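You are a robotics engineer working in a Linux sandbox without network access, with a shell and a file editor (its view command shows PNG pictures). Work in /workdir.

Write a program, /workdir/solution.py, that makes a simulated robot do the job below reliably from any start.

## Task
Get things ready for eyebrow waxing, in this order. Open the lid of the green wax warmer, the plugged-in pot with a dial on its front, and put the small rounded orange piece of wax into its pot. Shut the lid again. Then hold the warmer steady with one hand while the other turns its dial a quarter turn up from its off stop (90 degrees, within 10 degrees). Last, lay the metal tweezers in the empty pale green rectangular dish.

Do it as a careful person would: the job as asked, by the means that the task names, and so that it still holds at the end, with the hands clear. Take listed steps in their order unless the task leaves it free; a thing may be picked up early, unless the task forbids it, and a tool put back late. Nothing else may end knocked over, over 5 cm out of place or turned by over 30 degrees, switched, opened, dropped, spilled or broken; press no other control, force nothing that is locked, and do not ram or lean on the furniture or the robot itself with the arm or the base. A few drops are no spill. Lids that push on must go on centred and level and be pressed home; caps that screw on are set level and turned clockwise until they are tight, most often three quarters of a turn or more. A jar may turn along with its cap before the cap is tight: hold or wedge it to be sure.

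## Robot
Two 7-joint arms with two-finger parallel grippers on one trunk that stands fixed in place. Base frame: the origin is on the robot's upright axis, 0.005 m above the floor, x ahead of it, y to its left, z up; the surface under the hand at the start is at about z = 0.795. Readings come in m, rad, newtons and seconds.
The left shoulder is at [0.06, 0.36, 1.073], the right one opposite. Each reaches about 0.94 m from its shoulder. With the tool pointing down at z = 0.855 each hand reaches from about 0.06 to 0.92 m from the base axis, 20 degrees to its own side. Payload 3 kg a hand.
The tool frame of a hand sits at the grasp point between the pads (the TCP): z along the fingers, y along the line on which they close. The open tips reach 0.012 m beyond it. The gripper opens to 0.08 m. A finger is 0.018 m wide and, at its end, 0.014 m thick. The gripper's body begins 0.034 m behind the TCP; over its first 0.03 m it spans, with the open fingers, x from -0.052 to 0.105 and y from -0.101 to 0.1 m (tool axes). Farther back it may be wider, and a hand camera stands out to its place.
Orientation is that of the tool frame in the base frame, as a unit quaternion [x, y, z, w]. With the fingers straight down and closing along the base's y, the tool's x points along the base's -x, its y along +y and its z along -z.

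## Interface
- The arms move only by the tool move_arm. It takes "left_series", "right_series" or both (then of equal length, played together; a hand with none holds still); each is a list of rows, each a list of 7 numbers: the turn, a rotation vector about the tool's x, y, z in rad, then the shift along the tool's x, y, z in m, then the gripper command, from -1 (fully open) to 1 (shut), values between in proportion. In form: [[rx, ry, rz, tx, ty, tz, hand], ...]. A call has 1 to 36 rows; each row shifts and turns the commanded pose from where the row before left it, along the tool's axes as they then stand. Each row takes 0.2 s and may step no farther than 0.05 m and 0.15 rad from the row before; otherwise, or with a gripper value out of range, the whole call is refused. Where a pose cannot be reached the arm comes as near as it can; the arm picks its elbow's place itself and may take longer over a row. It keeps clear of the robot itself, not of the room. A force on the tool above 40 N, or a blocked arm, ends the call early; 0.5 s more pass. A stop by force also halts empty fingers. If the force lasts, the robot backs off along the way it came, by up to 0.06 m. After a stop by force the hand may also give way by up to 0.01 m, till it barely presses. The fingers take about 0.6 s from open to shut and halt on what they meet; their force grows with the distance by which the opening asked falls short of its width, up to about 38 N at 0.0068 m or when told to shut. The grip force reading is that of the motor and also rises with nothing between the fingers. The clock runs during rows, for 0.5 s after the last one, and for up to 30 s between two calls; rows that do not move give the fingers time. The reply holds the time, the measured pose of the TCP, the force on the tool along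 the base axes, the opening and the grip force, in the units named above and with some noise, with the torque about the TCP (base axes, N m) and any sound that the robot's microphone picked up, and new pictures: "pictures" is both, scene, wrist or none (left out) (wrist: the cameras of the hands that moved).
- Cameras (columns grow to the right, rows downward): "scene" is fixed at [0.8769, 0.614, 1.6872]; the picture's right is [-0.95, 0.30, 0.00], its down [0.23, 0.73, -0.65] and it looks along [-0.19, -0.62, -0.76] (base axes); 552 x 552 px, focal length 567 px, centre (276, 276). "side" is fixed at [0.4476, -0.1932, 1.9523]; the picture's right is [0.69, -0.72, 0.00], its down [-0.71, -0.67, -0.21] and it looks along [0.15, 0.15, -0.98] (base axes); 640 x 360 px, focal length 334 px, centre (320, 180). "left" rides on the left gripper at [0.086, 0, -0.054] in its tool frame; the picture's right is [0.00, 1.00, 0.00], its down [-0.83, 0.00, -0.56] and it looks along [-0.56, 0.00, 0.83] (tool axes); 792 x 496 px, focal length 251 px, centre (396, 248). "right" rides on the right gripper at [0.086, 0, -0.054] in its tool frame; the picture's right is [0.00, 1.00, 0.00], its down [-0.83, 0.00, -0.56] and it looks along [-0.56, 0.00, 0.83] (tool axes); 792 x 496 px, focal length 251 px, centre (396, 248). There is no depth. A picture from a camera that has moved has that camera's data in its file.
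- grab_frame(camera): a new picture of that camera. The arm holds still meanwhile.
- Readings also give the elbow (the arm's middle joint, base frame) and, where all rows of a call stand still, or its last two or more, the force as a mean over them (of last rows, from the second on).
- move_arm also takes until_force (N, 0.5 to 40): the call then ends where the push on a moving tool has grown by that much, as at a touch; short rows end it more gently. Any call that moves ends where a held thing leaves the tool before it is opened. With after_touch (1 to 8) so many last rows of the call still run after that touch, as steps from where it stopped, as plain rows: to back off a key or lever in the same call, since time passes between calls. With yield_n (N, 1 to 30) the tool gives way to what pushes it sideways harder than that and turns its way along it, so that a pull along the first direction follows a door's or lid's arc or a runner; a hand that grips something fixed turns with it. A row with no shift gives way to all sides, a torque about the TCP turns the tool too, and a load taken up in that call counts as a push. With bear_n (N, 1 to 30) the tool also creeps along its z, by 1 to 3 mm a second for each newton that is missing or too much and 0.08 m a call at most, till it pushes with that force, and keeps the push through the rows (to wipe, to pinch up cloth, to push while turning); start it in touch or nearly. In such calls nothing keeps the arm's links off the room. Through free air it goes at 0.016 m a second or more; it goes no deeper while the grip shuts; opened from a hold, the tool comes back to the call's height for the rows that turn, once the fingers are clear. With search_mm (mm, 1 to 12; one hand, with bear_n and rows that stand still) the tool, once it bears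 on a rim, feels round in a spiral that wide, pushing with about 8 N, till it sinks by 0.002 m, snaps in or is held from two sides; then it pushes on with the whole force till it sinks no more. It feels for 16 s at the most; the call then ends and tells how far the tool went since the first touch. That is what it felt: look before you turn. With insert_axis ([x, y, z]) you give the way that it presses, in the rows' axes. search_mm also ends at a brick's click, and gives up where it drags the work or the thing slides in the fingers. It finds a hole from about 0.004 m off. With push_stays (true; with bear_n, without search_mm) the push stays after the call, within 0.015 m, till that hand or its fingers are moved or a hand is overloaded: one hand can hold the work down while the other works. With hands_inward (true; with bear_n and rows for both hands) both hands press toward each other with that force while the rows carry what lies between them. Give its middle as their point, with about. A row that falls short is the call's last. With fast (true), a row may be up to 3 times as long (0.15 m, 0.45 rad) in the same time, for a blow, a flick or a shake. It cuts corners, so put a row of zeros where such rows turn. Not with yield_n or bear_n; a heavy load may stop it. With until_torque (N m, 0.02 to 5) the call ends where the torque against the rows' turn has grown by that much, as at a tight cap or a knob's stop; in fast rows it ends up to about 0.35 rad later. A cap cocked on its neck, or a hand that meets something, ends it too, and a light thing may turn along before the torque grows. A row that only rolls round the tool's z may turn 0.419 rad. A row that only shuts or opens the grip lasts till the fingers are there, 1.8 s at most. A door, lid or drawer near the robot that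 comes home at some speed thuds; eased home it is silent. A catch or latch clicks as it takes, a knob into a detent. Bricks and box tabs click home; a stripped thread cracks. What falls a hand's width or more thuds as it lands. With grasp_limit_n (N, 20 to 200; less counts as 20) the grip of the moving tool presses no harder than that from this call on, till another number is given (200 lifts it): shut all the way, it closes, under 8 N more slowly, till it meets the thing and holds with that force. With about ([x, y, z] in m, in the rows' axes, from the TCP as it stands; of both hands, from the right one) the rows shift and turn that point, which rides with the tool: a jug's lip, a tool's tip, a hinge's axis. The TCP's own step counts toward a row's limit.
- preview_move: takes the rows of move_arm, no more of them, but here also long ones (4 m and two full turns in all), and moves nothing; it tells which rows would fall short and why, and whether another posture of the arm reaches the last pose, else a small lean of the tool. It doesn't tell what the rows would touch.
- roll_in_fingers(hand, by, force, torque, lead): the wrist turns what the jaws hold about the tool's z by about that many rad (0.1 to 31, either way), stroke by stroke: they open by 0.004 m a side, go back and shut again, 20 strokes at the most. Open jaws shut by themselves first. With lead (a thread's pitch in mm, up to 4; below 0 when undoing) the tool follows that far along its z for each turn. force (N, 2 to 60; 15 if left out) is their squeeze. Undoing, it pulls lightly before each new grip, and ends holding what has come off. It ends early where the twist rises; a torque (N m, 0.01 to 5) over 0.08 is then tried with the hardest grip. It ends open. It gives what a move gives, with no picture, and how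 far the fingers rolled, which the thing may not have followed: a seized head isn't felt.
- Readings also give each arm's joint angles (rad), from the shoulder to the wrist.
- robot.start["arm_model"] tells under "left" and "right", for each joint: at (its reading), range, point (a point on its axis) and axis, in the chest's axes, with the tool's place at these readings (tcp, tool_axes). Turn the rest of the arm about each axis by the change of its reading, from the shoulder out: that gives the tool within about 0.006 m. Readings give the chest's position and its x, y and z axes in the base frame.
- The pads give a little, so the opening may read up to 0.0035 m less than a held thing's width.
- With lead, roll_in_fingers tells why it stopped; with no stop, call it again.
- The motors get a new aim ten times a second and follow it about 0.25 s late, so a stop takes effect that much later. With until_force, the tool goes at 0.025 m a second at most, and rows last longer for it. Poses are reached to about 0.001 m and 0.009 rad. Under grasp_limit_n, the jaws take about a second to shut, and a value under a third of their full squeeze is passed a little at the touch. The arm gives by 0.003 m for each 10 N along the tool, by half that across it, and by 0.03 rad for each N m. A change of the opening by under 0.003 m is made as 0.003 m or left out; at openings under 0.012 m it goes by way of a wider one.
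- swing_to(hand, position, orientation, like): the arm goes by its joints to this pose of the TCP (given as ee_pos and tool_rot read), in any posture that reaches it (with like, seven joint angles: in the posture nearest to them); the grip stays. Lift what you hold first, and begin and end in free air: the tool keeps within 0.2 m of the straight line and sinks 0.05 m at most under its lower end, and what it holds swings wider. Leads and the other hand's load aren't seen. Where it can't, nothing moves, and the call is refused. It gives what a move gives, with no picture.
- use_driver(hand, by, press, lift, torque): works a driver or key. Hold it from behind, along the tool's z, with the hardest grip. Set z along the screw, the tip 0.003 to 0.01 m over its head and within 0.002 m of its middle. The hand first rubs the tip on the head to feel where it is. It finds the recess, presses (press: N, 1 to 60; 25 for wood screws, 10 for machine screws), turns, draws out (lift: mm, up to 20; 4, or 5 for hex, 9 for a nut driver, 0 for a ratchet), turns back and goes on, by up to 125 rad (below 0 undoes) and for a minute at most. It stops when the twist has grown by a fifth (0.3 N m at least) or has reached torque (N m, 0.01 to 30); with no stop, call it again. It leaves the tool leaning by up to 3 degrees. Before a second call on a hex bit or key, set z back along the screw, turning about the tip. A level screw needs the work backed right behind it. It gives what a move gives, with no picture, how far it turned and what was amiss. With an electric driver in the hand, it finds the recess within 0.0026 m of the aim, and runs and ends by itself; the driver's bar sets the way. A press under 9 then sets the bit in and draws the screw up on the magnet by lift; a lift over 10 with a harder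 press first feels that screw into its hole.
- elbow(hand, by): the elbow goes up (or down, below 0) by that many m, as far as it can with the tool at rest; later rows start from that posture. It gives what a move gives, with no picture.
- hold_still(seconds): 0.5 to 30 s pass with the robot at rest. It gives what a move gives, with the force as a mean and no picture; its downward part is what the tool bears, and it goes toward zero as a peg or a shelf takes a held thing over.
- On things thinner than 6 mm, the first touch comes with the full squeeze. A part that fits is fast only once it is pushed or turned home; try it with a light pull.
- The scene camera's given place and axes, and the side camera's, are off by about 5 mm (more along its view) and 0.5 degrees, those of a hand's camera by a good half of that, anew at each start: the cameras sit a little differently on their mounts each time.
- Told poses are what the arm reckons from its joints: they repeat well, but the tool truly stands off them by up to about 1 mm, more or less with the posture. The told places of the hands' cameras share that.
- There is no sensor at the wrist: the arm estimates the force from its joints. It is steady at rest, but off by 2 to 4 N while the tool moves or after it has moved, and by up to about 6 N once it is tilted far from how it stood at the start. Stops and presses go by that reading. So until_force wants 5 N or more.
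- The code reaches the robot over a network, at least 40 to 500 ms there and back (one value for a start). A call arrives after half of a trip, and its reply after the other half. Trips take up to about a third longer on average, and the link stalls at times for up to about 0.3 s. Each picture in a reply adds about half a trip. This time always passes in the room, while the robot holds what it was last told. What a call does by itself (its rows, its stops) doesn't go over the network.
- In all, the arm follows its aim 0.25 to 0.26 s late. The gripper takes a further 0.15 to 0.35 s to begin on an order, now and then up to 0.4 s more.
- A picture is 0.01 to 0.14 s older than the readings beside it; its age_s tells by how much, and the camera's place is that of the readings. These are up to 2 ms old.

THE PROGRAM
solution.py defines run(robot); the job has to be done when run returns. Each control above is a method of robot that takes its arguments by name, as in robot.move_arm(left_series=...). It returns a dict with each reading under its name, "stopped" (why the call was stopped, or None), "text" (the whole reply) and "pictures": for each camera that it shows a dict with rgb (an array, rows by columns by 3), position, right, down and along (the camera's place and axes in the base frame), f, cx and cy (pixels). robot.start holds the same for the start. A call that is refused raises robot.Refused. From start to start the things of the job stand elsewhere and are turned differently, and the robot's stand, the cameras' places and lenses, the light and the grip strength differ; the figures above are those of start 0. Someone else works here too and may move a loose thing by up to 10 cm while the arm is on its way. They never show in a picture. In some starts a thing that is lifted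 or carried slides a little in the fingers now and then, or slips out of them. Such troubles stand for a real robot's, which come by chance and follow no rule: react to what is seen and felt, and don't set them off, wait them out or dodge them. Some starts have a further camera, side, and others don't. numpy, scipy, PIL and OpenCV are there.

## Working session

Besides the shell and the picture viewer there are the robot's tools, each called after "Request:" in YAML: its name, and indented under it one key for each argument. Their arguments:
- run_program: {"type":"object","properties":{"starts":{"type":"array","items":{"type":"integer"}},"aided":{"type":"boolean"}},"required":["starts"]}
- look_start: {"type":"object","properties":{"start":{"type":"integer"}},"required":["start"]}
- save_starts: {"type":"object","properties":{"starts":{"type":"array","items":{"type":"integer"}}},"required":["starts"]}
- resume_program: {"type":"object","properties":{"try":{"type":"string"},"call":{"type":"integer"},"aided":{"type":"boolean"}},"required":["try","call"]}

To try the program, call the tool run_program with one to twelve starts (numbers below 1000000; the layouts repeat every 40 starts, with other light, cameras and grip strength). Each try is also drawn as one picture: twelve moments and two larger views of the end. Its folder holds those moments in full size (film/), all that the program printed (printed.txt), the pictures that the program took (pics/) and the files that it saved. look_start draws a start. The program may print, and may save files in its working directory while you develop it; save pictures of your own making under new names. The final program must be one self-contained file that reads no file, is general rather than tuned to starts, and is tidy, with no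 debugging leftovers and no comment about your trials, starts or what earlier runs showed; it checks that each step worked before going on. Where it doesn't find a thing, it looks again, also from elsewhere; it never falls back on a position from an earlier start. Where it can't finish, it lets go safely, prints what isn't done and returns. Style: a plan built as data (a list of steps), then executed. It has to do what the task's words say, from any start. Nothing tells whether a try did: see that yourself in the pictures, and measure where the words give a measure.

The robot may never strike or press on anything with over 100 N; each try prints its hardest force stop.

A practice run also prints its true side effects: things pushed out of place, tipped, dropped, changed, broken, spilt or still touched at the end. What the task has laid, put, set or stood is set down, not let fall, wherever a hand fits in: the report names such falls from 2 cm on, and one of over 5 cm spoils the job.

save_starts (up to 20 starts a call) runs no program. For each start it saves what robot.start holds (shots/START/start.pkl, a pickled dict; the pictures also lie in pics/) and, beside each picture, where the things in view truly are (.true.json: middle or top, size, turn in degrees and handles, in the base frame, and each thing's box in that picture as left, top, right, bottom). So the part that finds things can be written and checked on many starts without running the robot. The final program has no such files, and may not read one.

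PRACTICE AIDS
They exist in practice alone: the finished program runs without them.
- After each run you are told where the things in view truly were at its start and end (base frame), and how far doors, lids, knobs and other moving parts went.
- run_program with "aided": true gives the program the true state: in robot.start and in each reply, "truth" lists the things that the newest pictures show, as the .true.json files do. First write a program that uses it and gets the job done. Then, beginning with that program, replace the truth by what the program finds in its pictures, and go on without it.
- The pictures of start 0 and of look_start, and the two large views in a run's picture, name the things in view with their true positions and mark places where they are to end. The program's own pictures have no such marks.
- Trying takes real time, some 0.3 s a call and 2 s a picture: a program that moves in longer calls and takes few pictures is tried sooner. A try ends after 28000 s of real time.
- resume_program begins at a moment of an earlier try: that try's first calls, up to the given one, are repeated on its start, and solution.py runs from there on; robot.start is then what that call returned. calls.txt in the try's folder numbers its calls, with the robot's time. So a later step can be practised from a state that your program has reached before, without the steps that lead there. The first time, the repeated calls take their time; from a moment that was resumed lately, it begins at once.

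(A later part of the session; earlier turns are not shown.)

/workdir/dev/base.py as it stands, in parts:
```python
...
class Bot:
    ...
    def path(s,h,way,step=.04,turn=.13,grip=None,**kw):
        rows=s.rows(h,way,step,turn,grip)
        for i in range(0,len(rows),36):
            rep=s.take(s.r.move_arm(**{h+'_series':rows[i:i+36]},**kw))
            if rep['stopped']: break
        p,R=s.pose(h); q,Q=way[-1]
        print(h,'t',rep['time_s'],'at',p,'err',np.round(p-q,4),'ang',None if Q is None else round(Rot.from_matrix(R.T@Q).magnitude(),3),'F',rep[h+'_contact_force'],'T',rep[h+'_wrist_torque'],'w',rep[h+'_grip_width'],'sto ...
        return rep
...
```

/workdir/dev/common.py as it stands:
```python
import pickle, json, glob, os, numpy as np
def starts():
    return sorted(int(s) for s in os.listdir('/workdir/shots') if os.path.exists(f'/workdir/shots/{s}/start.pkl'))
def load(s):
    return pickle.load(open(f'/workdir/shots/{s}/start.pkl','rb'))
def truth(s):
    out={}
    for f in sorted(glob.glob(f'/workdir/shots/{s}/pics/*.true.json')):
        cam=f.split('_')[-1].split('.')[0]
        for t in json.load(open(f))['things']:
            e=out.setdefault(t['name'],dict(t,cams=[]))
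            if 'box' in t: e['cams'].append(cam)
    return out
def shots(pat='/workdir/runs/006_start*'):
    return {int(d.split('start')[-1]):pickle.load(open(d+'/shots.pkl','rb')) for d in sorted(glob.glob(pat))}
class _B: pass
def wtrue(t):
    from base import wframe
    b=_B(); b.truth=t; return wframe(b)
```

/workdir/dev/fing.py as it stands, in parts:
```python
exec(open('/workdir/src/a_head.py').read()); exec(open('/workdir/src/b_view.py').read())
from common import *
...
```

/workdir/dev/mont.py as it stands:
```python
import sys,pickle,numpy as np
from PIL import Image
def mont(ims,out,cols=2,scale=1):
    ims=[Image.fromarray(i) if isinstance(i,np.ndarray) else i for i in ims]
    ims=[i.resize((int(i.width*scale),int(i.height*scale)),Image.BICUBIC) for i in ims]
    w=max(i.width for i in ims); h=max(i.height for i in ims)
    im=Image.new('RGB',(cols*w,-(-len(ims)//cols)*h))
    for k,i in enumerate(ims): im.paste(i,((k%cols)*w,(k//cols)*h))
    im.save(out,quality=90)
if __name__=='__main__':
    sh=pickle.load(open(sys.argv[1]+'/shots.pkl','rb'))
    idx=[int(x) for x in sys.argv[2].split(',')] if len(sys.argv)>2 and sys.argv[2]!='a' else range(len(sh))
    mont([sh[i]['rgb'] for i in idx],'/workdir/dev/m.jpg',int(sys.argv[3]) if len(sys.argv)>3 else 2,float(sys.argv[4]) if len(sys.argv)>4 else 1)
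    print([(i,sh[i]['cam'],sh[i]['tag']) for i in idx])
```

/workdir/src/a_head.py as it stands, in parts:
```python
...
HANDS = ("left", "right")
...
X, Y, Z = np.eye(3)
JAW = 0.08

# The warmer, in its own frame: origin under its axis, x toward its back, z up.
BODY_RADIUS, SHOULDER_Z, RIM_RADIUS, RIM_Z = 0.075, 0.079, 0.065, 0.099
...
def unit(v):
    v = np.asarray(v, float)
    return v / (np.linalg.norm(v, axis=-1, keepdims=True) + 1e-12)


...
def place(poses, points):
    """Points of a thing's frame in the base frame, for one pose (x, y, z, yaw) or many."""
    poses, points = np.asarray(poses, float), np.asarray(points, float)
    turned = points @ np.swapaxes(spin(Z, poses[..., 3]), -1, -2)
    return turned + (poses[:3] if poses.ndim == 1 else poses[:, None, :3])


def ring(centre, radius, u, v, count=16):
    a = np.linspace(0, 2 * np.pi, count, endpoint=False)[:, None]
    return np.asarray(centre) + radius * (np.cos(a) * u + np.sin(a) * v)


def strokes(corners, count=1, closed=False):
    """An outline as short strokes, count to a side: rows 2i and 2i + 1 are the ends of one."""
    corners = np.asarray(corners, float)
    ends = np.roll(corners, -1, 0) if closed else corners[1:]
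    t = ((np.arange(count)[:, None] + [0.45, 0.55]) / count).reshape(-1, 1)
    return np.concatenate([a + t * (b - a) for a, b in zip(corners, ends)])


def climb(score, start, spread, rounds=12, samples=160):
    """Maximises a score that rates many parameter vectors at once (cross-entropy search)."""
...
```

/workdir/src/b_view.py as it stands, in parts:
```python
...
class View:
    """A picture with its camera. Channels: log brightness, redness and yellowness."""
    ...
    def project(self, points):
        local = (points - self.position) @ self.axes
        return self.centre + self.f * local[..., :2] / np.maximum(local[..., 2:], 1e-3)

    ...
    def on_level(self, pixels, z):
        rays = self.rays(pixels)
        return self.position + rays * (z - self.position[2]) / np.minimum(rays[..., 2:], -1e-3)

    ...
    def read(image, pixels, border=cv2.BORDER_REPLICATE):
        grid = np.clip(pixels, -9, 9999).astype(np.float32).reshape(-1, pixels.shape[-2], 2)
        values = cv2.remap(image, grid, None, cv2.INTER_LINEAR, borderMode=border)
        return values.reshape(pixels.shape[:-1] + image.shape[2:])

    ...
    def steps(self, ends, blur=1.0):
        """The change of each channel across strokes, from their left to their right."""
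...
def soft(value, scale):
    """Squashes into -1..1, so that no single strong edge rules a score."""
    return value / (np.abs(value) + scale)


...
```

```bash
cd /workdir && cat dev/e4.py; cat dev/e3.py; ls runs/006_start3 start0/pics shots/0 shots/0/pics; python -c "
import sys; sys.path.insert(0,'dev')
from common import *
import json
print(json.dumps(truth(0))[:3000])
d=load(0); print(d.keys()); print(d['arm_model']['left'])
print({k:v for k,v in d['pictures']['left'].items() if k!='rgb'})
"
```

```text
def both(b,ways):
    r={h:b.rows(h,w) for h,w in ways.items()}; n=max(len(x) for x in r.values())
    for h in r: r[h]+=[[0,0,0,0,0,0,b.grip[h]]]*(n-len(r[h]))
    return b.take(b.r.move_arm(**{h+'_series':r[h] for h in r}))
def run(robot):
    b=Bot(robot)
    for k,(x,y,z) in enumerate([(.42,.26,1.2),(.42,.2,1.2),(.47,.2,1.234)]):
        both(b,{'left':[([x,y,z],ori())],'right':[([x,-y,z],ori())]})
        b.snap('left',f's{k}'); b.snap('right',f's{k}')
    O,Rw,yaw=wframe(b); P=lambda *v:O+Rw@np.array(v,float)
    rng=np.random.default_rng(int(O[0]*1e4)); J=lambda s:rng.uniform(-s,s,3)*[1,1,.3]
    h='left' if O[1]>-.01 else 'right'; o='right' if h=='left' else 'left'
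    park={'left':([.35,.5,1.2],ori()),'right':([.35,-.5,1.2],ori())}
    both(b,{o:[park[o]],h:[(P(-.16,0,.25),ori(yaw,25)),(P(-.14,0,.17)+J(.01),ori(yaw,30))]}); b.snap(h,'w0')
    a=D(b.truth['wax warmer lid']['now']); R=ori(yaw,42)
    b.go(h,P(.0685-.143*np.cos(a),0,.1015+.143*np.sin(a))-R[:,2]*.04,R); b.snap(h,'w1')
    b.go(h,P(-.2,0,.3),ori(0,10))
    for n,tag in(('wax block','wax'),('tweezers','tw'),('wax dish','dish')):
        c=np.array(b.truth[n]['centre']); g='left' if c[1]>0 else 'right'
        if g!=h: b.path(h,[(b.pose(h)[0]*[1,1,0]+[0,0,1.15],None),park[h]]); h=g
        b.path(h,[(c+[0,0,.2],ori()),(c+[0,0,.12]+J(.02),ori(rng.uniform(-40,40),0))]); b.snap(h,tag+'0')
        if tag!='dish' and c[0]<O[0]-.34:
            b.go(h,c+[0,0,.04]+J(.005),ori(rng.uniform(-40,40),0)); b.snap(h,tag+'1')
        b.go(h,c+[0,0,.2],ori())
    b.dump()
def run(robot):
    np.set_printoptions(precision=2,suppress=True)
    b=Bot(robot); A={h:Arm(robot.start,h) for h in('left','right')}
    def go(h,p,R):
        q,e=A[h].follow(b.last[h+'_joint angles'],[(p,R)])
        b.go(h,p,R); print('  pred',q[-1,0],e,'\n  real',np.array(b.last[h+'_joint angles']))
    b.go('right',[.45,-.45,1.2],ori())
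    h='left'
    go(h,[.5,.3,1.1],ori())
    go(h,[.75,0,1.05],ori(0,45))
    go(h,[.75,0,1.05],ori(0,45,90))
    go(h,[.75,0,1.05],ori(0,45,180))
    go(h,[.5,.3,1.1],ori(0,0,170))
    go(h,[.5,.3,1.1],ori(0,0,0))
    for like in ([1.2,.8,-1.,1.5,-.3,.5,1.],[.4,.6,.1,1.5,1.4,-.4,-1.2]):
        try: b.swing(h,[.7,.1,1.1],ori(0,50),like=like)
        except robot.Refused as e: print(e); continue
        go(h,[.75,.05,1.03],ori(0,50))
        for i in range(2): go(h,[.7,.1,1.1],ori(0,50)); go(h,[.75,.05,1.03],ori(0,50))
        pic=b.snap(h); p,R=b.pose(h); print('cam',1000*R.T@(pic['position']-p))
        b.snap('scene')
    b.swing(h,[.5,.3,1.1],ori(),like=robot.start['left_joint angles'])
    for x in (.88,.9,.91,.92,.93,.94,.95):
        p,R=b.pose(h); Q=ori(-20,60); t=np.array([x,.06,1.1])
        pv=robot.preview_move(left_series=b.rows(h,[(t,Q)])); print(x,np.linalg.norm(t-[.06,.36,1.073]),pv['text'][:400],list(pv))
    b.dump()
runs/006_start3:
calls.txt
film
film.png
pics
printed.txt
shots.pkl
solution.py

shots/0:
pics
start.pkl

shots/0/pics:
000_left.json
000_left.png
000_left.true.json
000_right.json
000_right.png
000_right.true.json
000_scene.json
000_scene.png
000_scene.true.json
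000_side.json
000_side.png
000_side.true.json

start0/pics:
000_left.json
000_left.png
000_right.json
000_right.png
000_scene.json
000_scene.png
000_side.json
000_side.png
{"wax warmer lid": {"name": "wax warmer lid", "centre": [0.88, 0.028, 0.903], "handles": [[0.805, 0.028, 0.897]], "moves": "turns", "axis": [0.01, 1.0, 0.0], "pivot": [0.949, 0.027, 0.896], "now": -0.0, "shut_open": [0.0, 100.0], "box": [265, 262, 327, 312], "cams": ["left", "right", "scene", "side"]}, "wax block": {"name": "wax block", "centre": [0.551, 0.372, 0.804], "size": [0.032, 0.032, 0.018], "yaw": -79.0, "tilt": 0, "foot_top_z": [0.795, 0.813], "box": [464, 100, 484, 121], "cams": ["left", "right", "scene", "side"]}, "wax warmer": {"name": "wax warmer", "centre": [0.877, 0.028, 0.844], "size": [0.15, 0.157, 0.098], "yaw": -90.0, "tilt": 0, "foot_top_z": [0.795, 0.893], "box": [265, 235, 340, 303], "cams": ["left", "right", "scene", "side"]}, "wax warmer dial": {"name": "wax warmer dial", "centre": [0.792, 0.038, 0.836], "handles": [[0.788, 0.038, 0.836]], "moves": "turns", "axis": [1.0, -0.01, 0.0], "pivot": [0.798, 0.038, 0.836], "now": 0.0, "shut_open": [0.0, 140.0], "box": [296, 235, 308, 246], "cams": ["left", "right", "scene", "side"]}, "tweezers": {"name": "tweezers", "centre": [0.484, 0.157, 0.798], "size": [0.017, 0.091, 0.006], "yaw": -124.0, "tilt": 0, "foot_top_z": [0.795, 0.801], "box": [328, 29, 359, 92], "cams": ["left", "right", "scene", "side"]}, "wax dish": {"name": "wax dish", "centre": [0.484, -0.334, 0.804], "size": [0.13, 0.095, 0.018], "yaw": 109.0, "tilt": 0, "foot_top_z": [0.795, 0.813], "box": [0, 3, 84, 106], "cams": ["left", "right", "scene", "side"]}, "makeup mirror head": {"name": "makeup mirror head", "centre": [0.9, -0.212, 1.027], "handles": [[0.9, -0.212, 1.117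]], "moves": "turns", "axis": [0.01, 1.0, 0.0], "pivot": [0.9, -0.212, 1.027], "now": 0.0, "shut_open": [0.0, 40.0], "box": [52, 309, 200, 412], "cams": ["left", "right", "scene", "side"]}, "dabber dish": {"name": "dabber dish", "centre": [0.655, -0.101, 0.885], "handles": [[0.655, -0.101, 0.887]], "moves": "slides", "axis": [0.0, 0.0, -1.0], "now": -0.0, "shut_open": [0.0, 0.004], "box": [179, 175, 204, 197], "cams": ["left", "right", "scene"]}, "gel pot lid": {"name": "gel pot lid", "centre": [0.655, -0.211, 0.822], "size": [0.043, 0.043, 0.009], "yaw": -90.0, "tilt": 0, "foot_top_z": [0.817, 0.826], "box": [140, 162, 169, 185], "cams": ["left", "right", "scene"]}, "nail polish bottle": {"name": "nail polish bottle", "centre": [0.994, -0.244, 1.362], "size": [0.028, 0.028, 0.074], "yaw": -86.0, "tilt": 0, "foot_top_z": [1.325, 1.399], "cams": ["scene", "side", "side"]}, "polish remover dabber": {"name": "polish remover dabber", "centre": [0.655, -0.101, 0.836], "size": [0.054, 0.054, 0.083], "yaw": -90.0, "tilt": 0, "foot_top_z": [0.795, 0.878], "box": [181, 156, 236, 196], "cams": ["left", "right", "scene"]}, "first false fingernail": {"name": "first false fingernail", "centre": [0.654, -0.279, 0.815], "size": [0.012, 0.021, 0.003], "yaw": -90.0, "tilt": 0, "foot_top_z": [0.813, 0.816], "box": [117, 166, 127, 178], "cams": ["left", "right", "scen
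dict_keys(['stopped', 'text', 'time_s', 'left_ee_pos', 'left_tool_rot', 'left_contact_force', 'left_wrist_torque', 'left_grip_width', 'left_finger_force', 'left_joint angles', 'left_elbow', 'right_ee_pos', 'right_tool_rot', 'right_contact_force', 'right_wrist_torque', 'right_grip_width', 'right_finger_force', 'right_joint angles', 'right_elbow', 'chest position', 'chest axes', 'pictures', 'arm_model'])
{'at': [0.1323, -0.04084, 0.09861, 1.69838, 0.00401, 1.48388, 0.23073], 'range': [[-2.86234, 2.86234], [-1.72788, 1.72788], [-2.86234, 2.86234], [0.10472, 3.03687], [-2.86234, 2.86234], [-0.57596, 3.12414], [-3.64774, 2.07694]], 'point': [[0.06, 0.36, 0.0], [0.06, 0.36, 0.0], [0.0472, 0.3617, 0.3157], [0.1275, 0.3428, 0.3191], [0.5068, 0.2535, 0.368], [0.5068, 0.2535, 0.368], [0.5925, 0.2334, 0.261]], 'axis': [[0.0, 0.0, -1.0], [0.1319, 0.9913, 0.0], [0.0405, -0.0054, -0.9992], [0.2288, 0.9735, 0.004], [-0.9699, 0.2276, 0.0868], [0.2285, 0.9736, 0.0001], [0.0, -0.0001, 1.0]], 'slides': [False, False, False, False, False, False, False], 'tcp': [0.5925, 0.2334, 0.161], 'tool_axes': [[-1.0, -0.0003, 0.0], [-0.0003, 1.0, 0.0001], [0.0, 0.0001, -1.0]]}
{'position': array([0.5048, 0.235 , 1.2878]), 'right': array([ 7.0e-04,  1.0e+00, -1.6e-03]), 'down': array([8.273e-01, 4.000e-04, 5.617e-01]), 'along': array([ 0.5617, -0.0017, -0.8273]), 'f': 250.7, 'cx': 396.0, 'cy': 248.0, 'age_s': 0.038}
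```

View /workdir/start0/pics/000_scene.png

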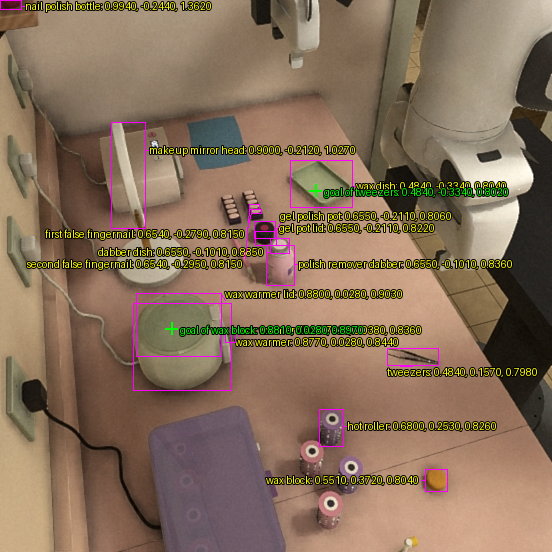

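```bash
cd /workdir && python dev/mont.py runs/006_start3 a 3 0.66
```

```text
[(0, 'left', 's0'), (1, 'right', 's0'), (2, 'left', 's1'), (3, 'right', 's1'), (4, 'left', 's2'), (5, 'right', 's2'), (6, 'left', 'w0'), (7, 'left', 'w1'), (8, 'left', 'wax0'), (9, 'right', 'tw0'), (10, 'right', 'tw1'), (11, 'right', 'dish0')]
```

View /workdir/dev/m.jpg

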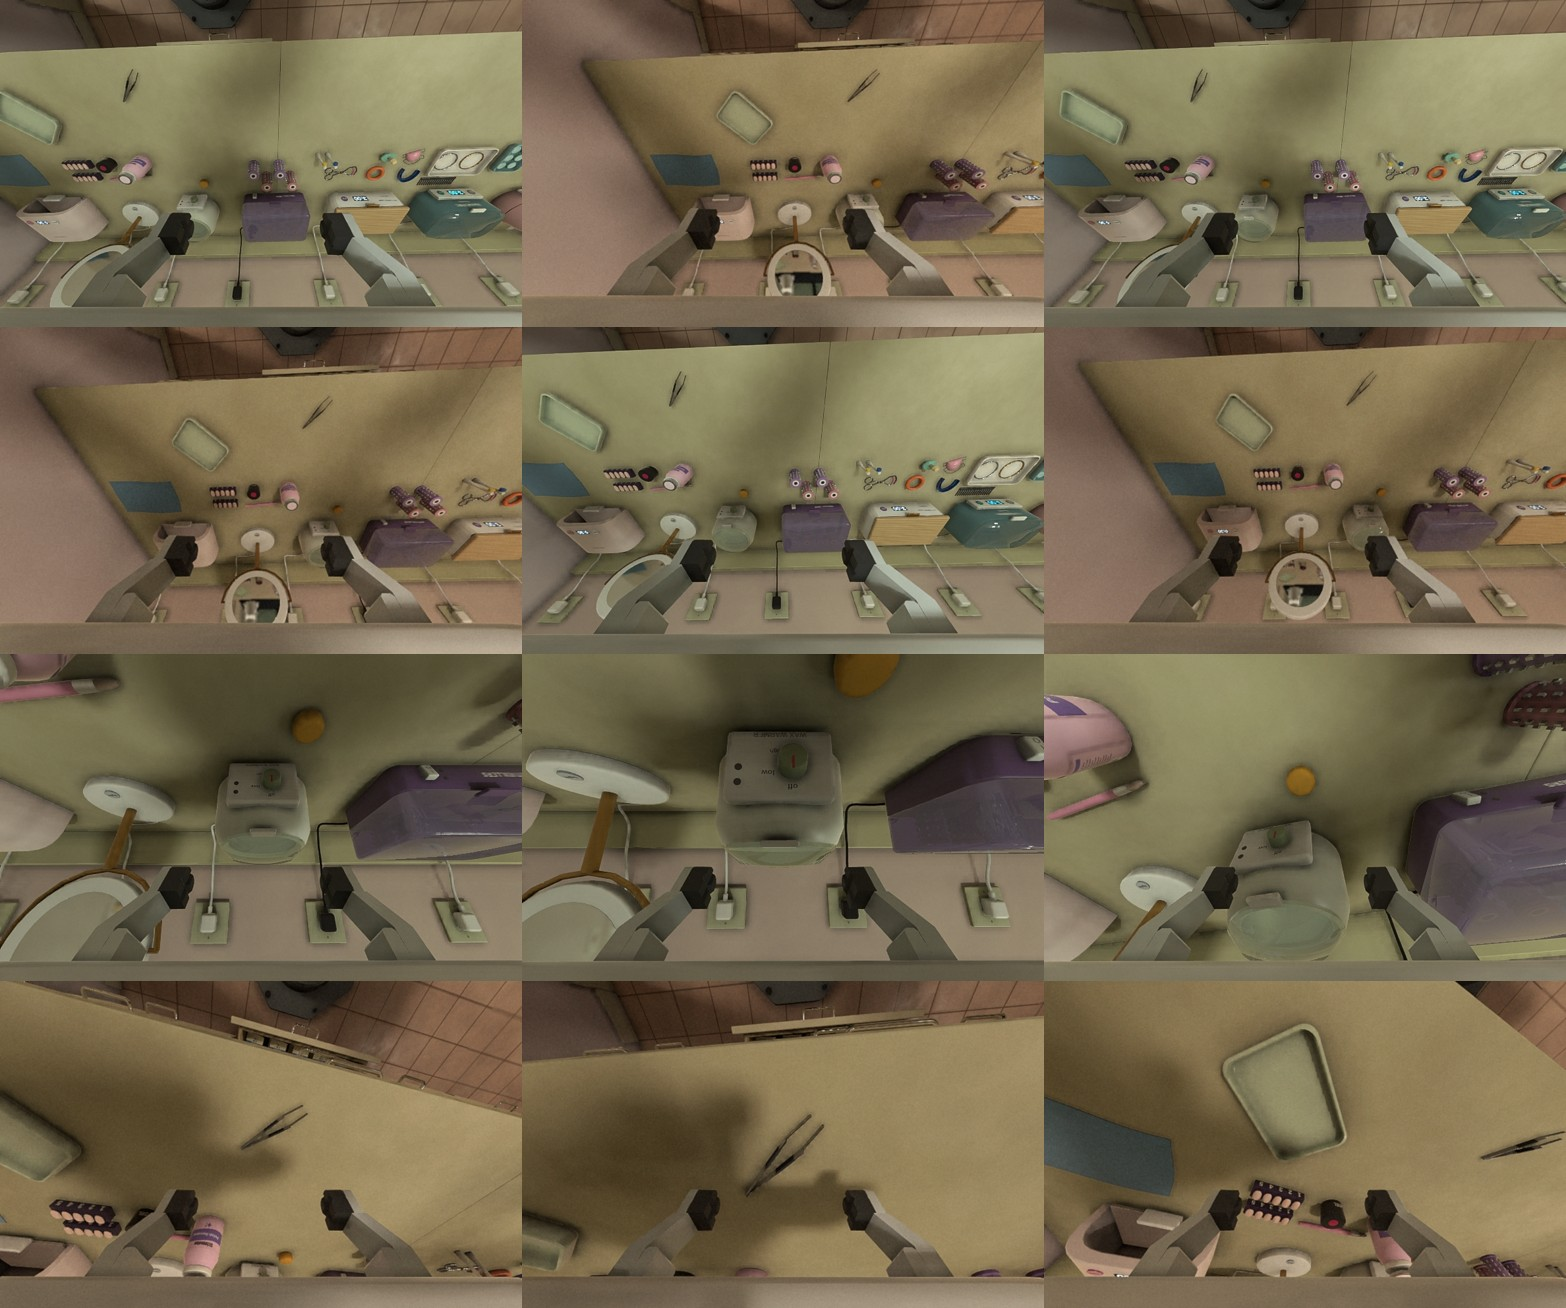

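```bash
cd /workdir/dev && cat > lib.py <<'EOF'
import glob as _g
for _f in sorted(_g.glob('/workdir/src/[a-y]_*.py')): exec(compile(open(_f).read(),_f,'exec'))
from common import *
from mont import mont
import time,sys
np.set_printoptions(precision=2,suppress=True,linewidth=200)
def draw(rgb,view,ends,box=None,zoom=3,gain=None,col=(255,255,0),pts=None,pad=12):
    px=view.project(ends) if len(ends) else np.zeros((0,2))
    pp=view.project(pts) if pts is not None else np.zeros((0,2))
    al=np.vstack([px,pp])
    if box is None: box=[*np.maximum(al.min(0)-pad,0).astype(int),*(al.max(0)+pad).astype(int)]
    im=rgb[box[1]:box[3],box[0]:box[2]]
    if im.size==0: return np.zeros((50,50,3),np.uint8)
    if zoom>20: zoom=zoom/max(im.shape[:2])
    im=np.clip(im*(gain or 235/max(np.percentile(im,99.5),1)),0,255).astype(np.uint8)
    im=cv2.resize(im,None,fx=zoom,fy=zoom,interpolation=cv2.INTER_CUBIC)
    f=lambda p:tuple(np.round(((np.clip(p,-999,1999)-box[:2]+.5)*zoom-.5)*8).astype(int))
    for a,b in zip(px[0::2],px[1::2]):
        m=(a+b)/2; d=unit(b-a)*2.5/zoom; cv2.line(im,f(m-d),f(m+d),col,1,cv2.LINE_AA,3)
    for p in pp: cv2.circle(im,f(p),8,(0,255,255),-1,cv2.LINE_AA,3)
    return im
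def rawview(p,shift=0):
    ax=np.array([p['right'],p['down'],p['along']],float).T
    return View(p,np.array(p['position'])+ax@(np.zeros(3)+shift),ax)
EOF
cat > t.py <<'EOF'
from lib import *
MOUNT=np.array([.086,0,-.054]); MAX=np.array([[0,1,0],[-.827,0,-.5622],[-.5622,0,.827]]).T
ims=[]
for s,h in((0,'left'),(3,'right')):
    p=load(s)['pictures'][h]; v=View(p,MOUNT,MAX)
    o=np.array([[9,.2,9.4],[9,9.1,9.4],[9,8.8,-5.8],[-9,8.5,-5],[-9,.2,-5],[-9,.2,9.4]])/1000+[0,.04,0]
    e=np.vstack([strokes(o,4,True),strokes((o*[1,-1,1])[::-1],4,True)])
    ims.append(draw(p['rgb'],v,e,[200,300,600,410],3.5))
mont(ims,'m.jpg',1)
EOF
python t.py
```

```text
(no output)
```

View /workdir/dev/m.jpg

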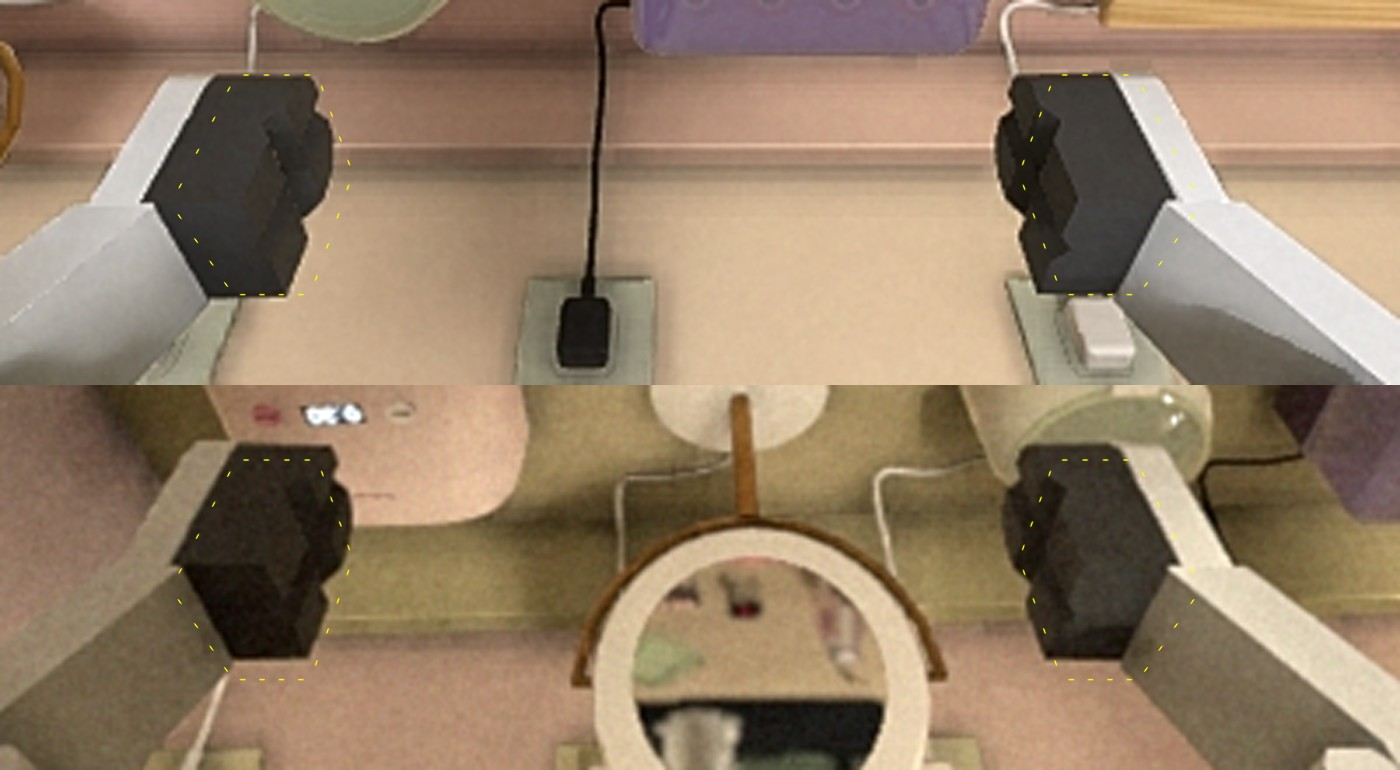

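```bash
cd /workdir && cat >> src/b_view.py <<'EOF'

def camera_axes(picture):
    return np.array([picture["right"], picture["down"], picture["along"]], float).T


def camera_offset(picture, tcp, tool, opening):
    """Where a hand camera truly sits, in its own axes from its told place, by the dark pads."""
    axes = camera_axes(picture)
    view = View(picture, np.array(picture["position"]), axes)
    pad = PAD_OUTLINE + [0, opening / 2, 0]
    ends = tcp + np.vstack([strokes(pad, 8), strokes((pad * [1, -1, 1])[::-1], 8)]) @ tool.T
    offset = np.zeros(3)
    for blur, spread in ((5.0, 0.004), (1.2, 0.001)):
        offset, _ = climb(
            lambda trial: soft(view.steps(ends - (trial @ axes.T)[:, None], blur)[..., 0], 0.6).mean(1) * PAD_SIGN,
            offset, [spread] * 3, 8, 120)
    return offset

EOF
python - <<'EOF'
import re
p='/workdir/src/a_head.py'; s=open(p).read()
s=s.replace("JAW = 0.08\n","JAW = 0.08\nPAD_OUTLINE = np.array([[9, 1, 9.4], [9, 9.1, 9.4], [9, 8.8, -5.8], [-9, 8.5, -5], [-9, 1, -5]]) / 1000\n")
open(p,'w').write(s)
EOF
cd dev; cat > t.py <<'EOF'
from lib import *
import lib
lib.PAD_SIGN=-1
ims=[];M=[]
for s in starts():
  d=load(s)
  for h in HANDS:
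    p=d['pictures'][h]; t=np.array(d[h+'_ee_pos']); R=Rotation.from_quat(d[h+'_tool_rot']).as_matrix()
    t0=time.time(); o=camera_offset(p,t,R,d[h+'_grip_width']); v=rawview(p,o)
    M.append([*1000*R.T@(v.position-t),*1000*R.T@camera_axes(p)@o])
    pad=PAD_OUTLINE+[0,.04,0]
    if len(ims)<12: ims.append(draw(p['rgb'],v,t+np.vstack([strokes(pad, 4), strokes((pad * [1, -1, 1])[::-1], 4)])@R.T,[220,300,580,410],2))
M=np.array(M); print(time.time()-t0,M[0::2].mean(0),M[1::2].mean(0),M.std(0))
mont(ims,'m.jpg',2)
EOF
python t.py
```

```text
0.029260635375976562 [ 86.02   0.35 -53.67  -1.41  -0.95   0.06] [ 86.22   0.4  -53.95   0.73   2.26   0.18] [1.86 1.64 2.25 2.14 2.31 2.27]
```

View /workdir/dev/m.jpg

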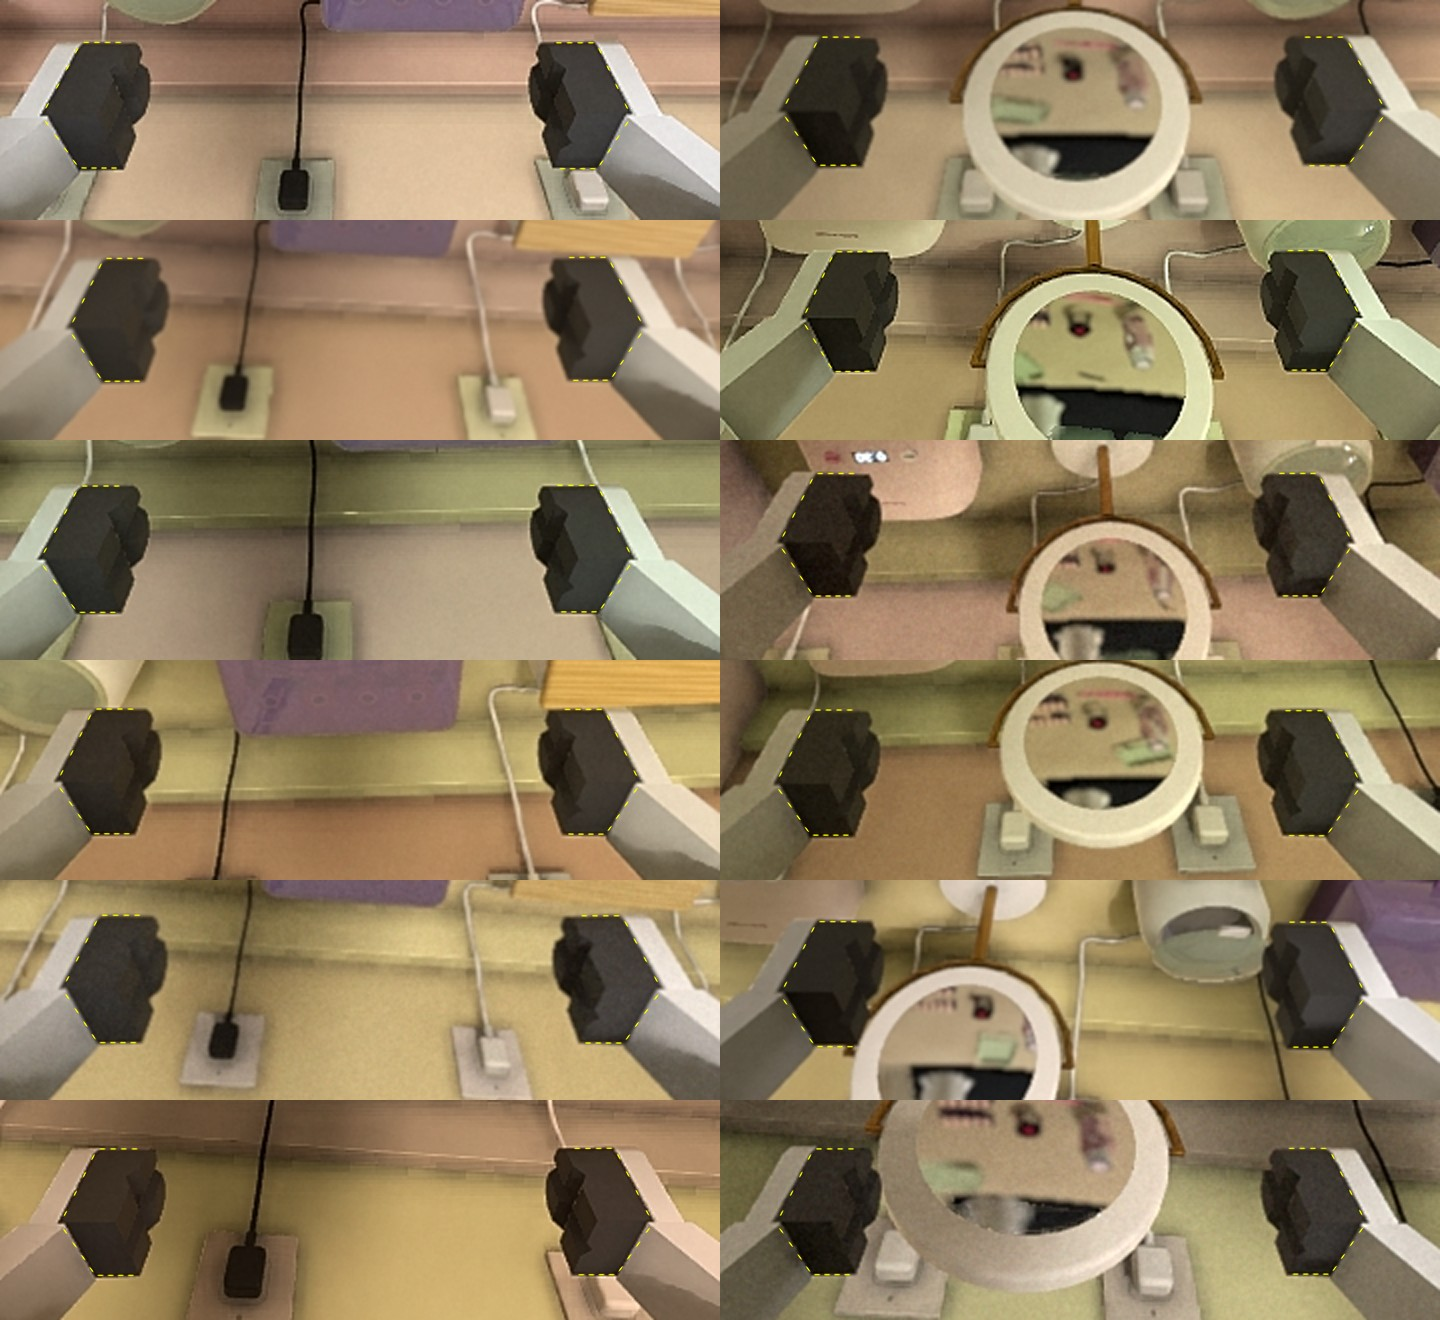

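```bash
cd /workdir && python - <<'EOF'
p='/workdir/src/b_view.py'; s=open(p).read()
i=s.index("def camera_offset")
s=s[:i]+'''def camera_offset(picture, tcp, tool, opening):
    """Where a hand camera truly sits, in its own axes from its told place, by the dark pads."""
    axes = camera_axes(picture)
    view = View(picture, np.array(picture["position"]), axes)
    pad = PAD_OUTLINE + [0, opening / 2, 0]
    ends = tcp + np.vstack([strokes(pad[::-1], 8), strokes(pad * [1, -1, 1], 8)]) @ tool.T
    offset = np.zeros(3)
    for blur, spread in ((5.0, 0.004), (1.2, 0.001)):
        def score(trial):
            return soft(view.steps(ends - (trial @ axes.T)[:, None], blur)[..., 0], 0.6).mean(1)
        offset, _ = climb(score, offset, [spread] * 3, 8, 120)
    return offset


def hand_view(picture, offset, tcp, tool, opening):
    """The view of a hand camera, with the hand's own parts masked."""
    axes = camera_axes(picture)
    profile = [(-0.001, 0.012), (0.016, 0.012), (0.029, -0.022), (0.029, -0.036), (0.002, -0.036), (-0.001, -0.006)]
    parts = [[(x, side * (opening / 2 + y), z) for x in (-0.011, 0.011) for y, z in profile] for side in (1, -1)]
    parts.append([(x, y, z) for x in (-0.02, 0.02) for y in (-0.2, 0.2) for z in (-0.031, -0.06)])
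    return View(picture, np.array(picture["position"]) + axes @ offset, axes, [tcp + part @ tool.T for part in parts])


def stereo_points(view, others, low, high):
    """Points on the edges and marks of a view, by sweeping level planes through nearby views."""
    def detail(v):
        return (v.image(0.8) - v.image(3.0)) * np.float32([1, 2, 1.2])

    own, theirs = detail(view), [detail(other) for other in others]
    size = own.shape[1::-1]
    marked = cv2.blur(np.abs(own).sum(2), (3, 3))
    rows, columns = np.nonzero((marked > max(0.06, 2.5 * np.median(marked))) & (view.free > 0))
    corners = np.float32([[0, 0], [size[0], 0], [size[0], size[1] / 2], [0, size[1] / 2]])
    eye = view.position[2]
    levels = eye - 1 / np.arange(1 / (eye - low), 1 / (eye - high), 0.06)
    cost = np.zeros((len(levels), len(rows)), np.float32)
    for i, level in enumerate(levels):
        for other, image in zip(others, theirs):
            warp = cv2.getPerspectiveTransform(np.float32(other.project(view.on_level(corners, level))), corners)
            differs = cv2.transform(cv2.absdiff(own, cv2.warpPerspective(image, warp, size)), np.ones((1, 3)))
            cost[i] += cv2.blur(differs, (7, 7))[rows, columns] / len(others)
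    best = np.clip(cost.argmin(0), 1, len(levels) - 2)
    below, least, above = (cost[best + k, np.arange(len(best))] for k in (-1, 0, 1))
    rival = np.where(np.abs(np.arange(len(levels))[:, None] - best) > 3, cost, 9).min(0)
    sure = (least < 0.7 * rival) & (least < 0.6 * cv2.blur(marked, (7, 7))[rows, columns])
    sure &= least <= np.minimum(below, above)
    exact = best + (below - above) / (2 * (np.maximum(below, above) - least) + 1e-6)
    heights = np.interp(exact, np.arange(len(levels)), levels)
    return view.on_level(np.c_[columns, rows], heights[:, None])[sure]

'''
open(p,'w').write(s)
EOF
cd dev; cat >> lib.py <<'EOF'
def views(sh):
    off={}
    for p in sh:
        h=p['cam']
        if h not in HANDS: p['view']=rawview(p); continue
        if h not in off: off[h]=camera_offset(p,*p['pose'][h],p['width'][h])
        p['view']=hand_view(p,off[h],*p['pose'][h],p['width'][h])
    return sh
EOF
cat > t.py <<'EOF'
from lib import *
ims=[]
for s in (3,5,6,16,18,22):
    sh=views(shots(f'/workdir/runs/006_start{s}')[s]); O,Rw,yaw=wtrue(sh[0]['truth']); P=[]; t0=time.time()
    for h in HANDS:
        v=[p['view'] for p in sh if p['cam']==h and p['tag'][0]=='s']
        P.append(stereo_points(v[1],[v[0],v[2]],.76,1.15))
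    P=np.vstack(P); print(s,len(P),time.time()-t0,O)
    im=np.zeros((330,520,3),np.uint8); P=P[np.argsort(P[:,2])]
    c=cv2.applyColorMap(np.uint8(np.clip((P[:,2]-O[2]+.01)/.2,0,1)*255)[:,None],cv2.COLORMAP_TURBO)[:,0,::-1]
    u=np.int32((.7-P[:,1])*370); w=np.int32((1.15-P[:,0])*370); ok=(u>=0)&(u<520)&(w>=0)&(w<330)
    im[w[ok],u[ok]]=c[ok]
    for n,t in sh[0]['truth'].items():
        if 'size' in t and t['size'][2]>.03: cv2.circle(im,(int((.7-t['centre'][1])*370),int((1.15-t['centre'][0])*370)),int(t['size'][0]*185),(255,255,255),1)
    ims.append(im)
mont(ims,'m.jpg',2,1.4)
EOF
python t.py
```

```text
3 77578 2.179717779159546 [0.85 0.03 0.81]
5 85979 1.9334521293640137 [ 0.86 -0.07  0.79]
6 88647 1.9157342910766602 [ 0.79 -0.13  0.8 ]
16 66816 2.1595921516418457 [0.83 0.07 0.8 ]
18 75962 2.094916343688965 [0.84 0.08 0.8 ]
22 98798 2.138683795928955 [ 0.83 -0.06  0.8 ]
```

View /workdir/dev/m.jpg

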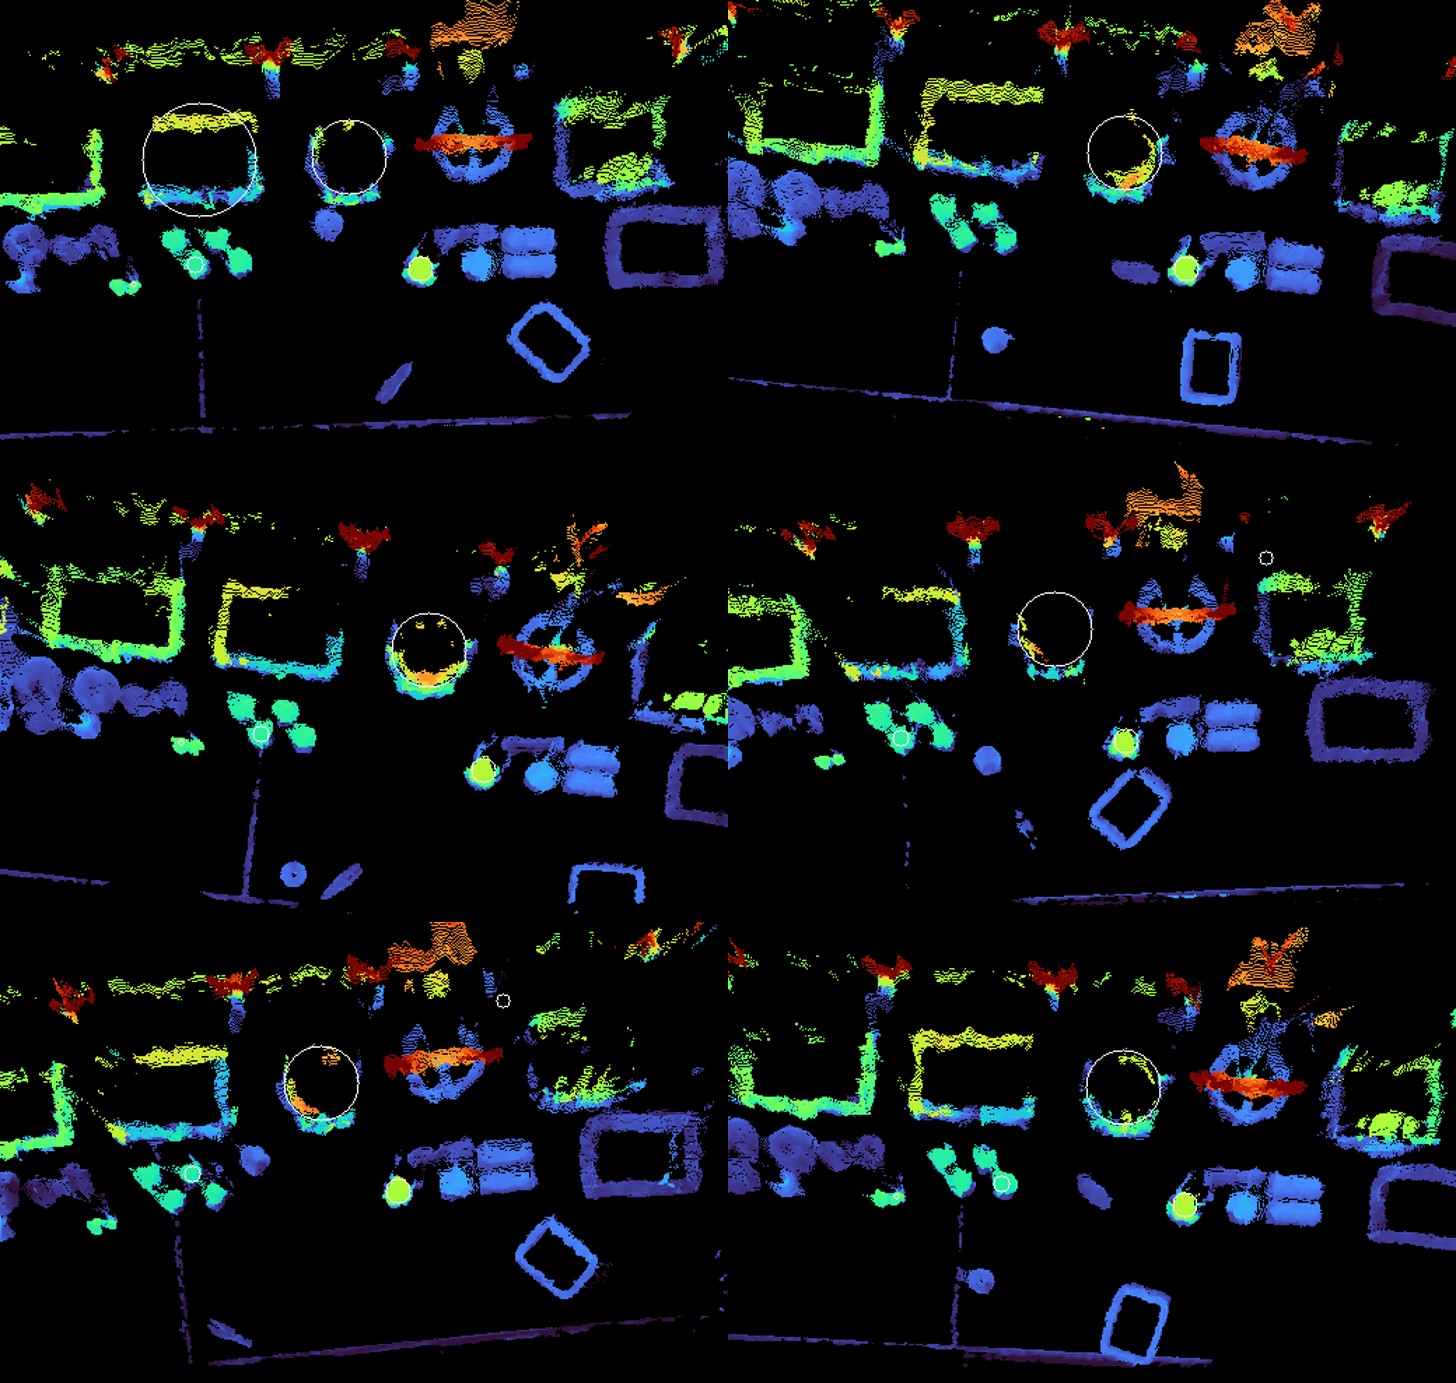

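```bash
cd /workdir/dev; cat > t.py <<'EOF'
from lib import *
ims=[]
for s in (3,6,16,22):
    sh=views(shots(f'/workdir/runs/006_start{s}')[s]); O,Rw,yaw=wtrue(sh[-1]['truth']); pose=[*O,yaw]
    for p in sh:
        if p['tag'] in('s2','w0','w1'):
            v=p['view']; b=v.project(place(pose,np.vstack([ring([0,0,0],.095,X,Y),ring([0,0,.12],.08,X,Y)])))
            pts=place(pose,np.vstack([LAMPS,DIAL_FACE,[[PANEL_X,y,z] for y in(-PANEL_HALF,PANEL_HALF) for z in (PANEL_LOW,PANEL_HIGH)]]))
            ims.append(draw(p['rgb'],v,[],[*np.maximum(b.min(0),0).astype(int),*b.max(0).astype(int)],380,pts=pts))
mont(ims,'m.jpg',4)
EOF
python t.py
```

```text
(no output)
```

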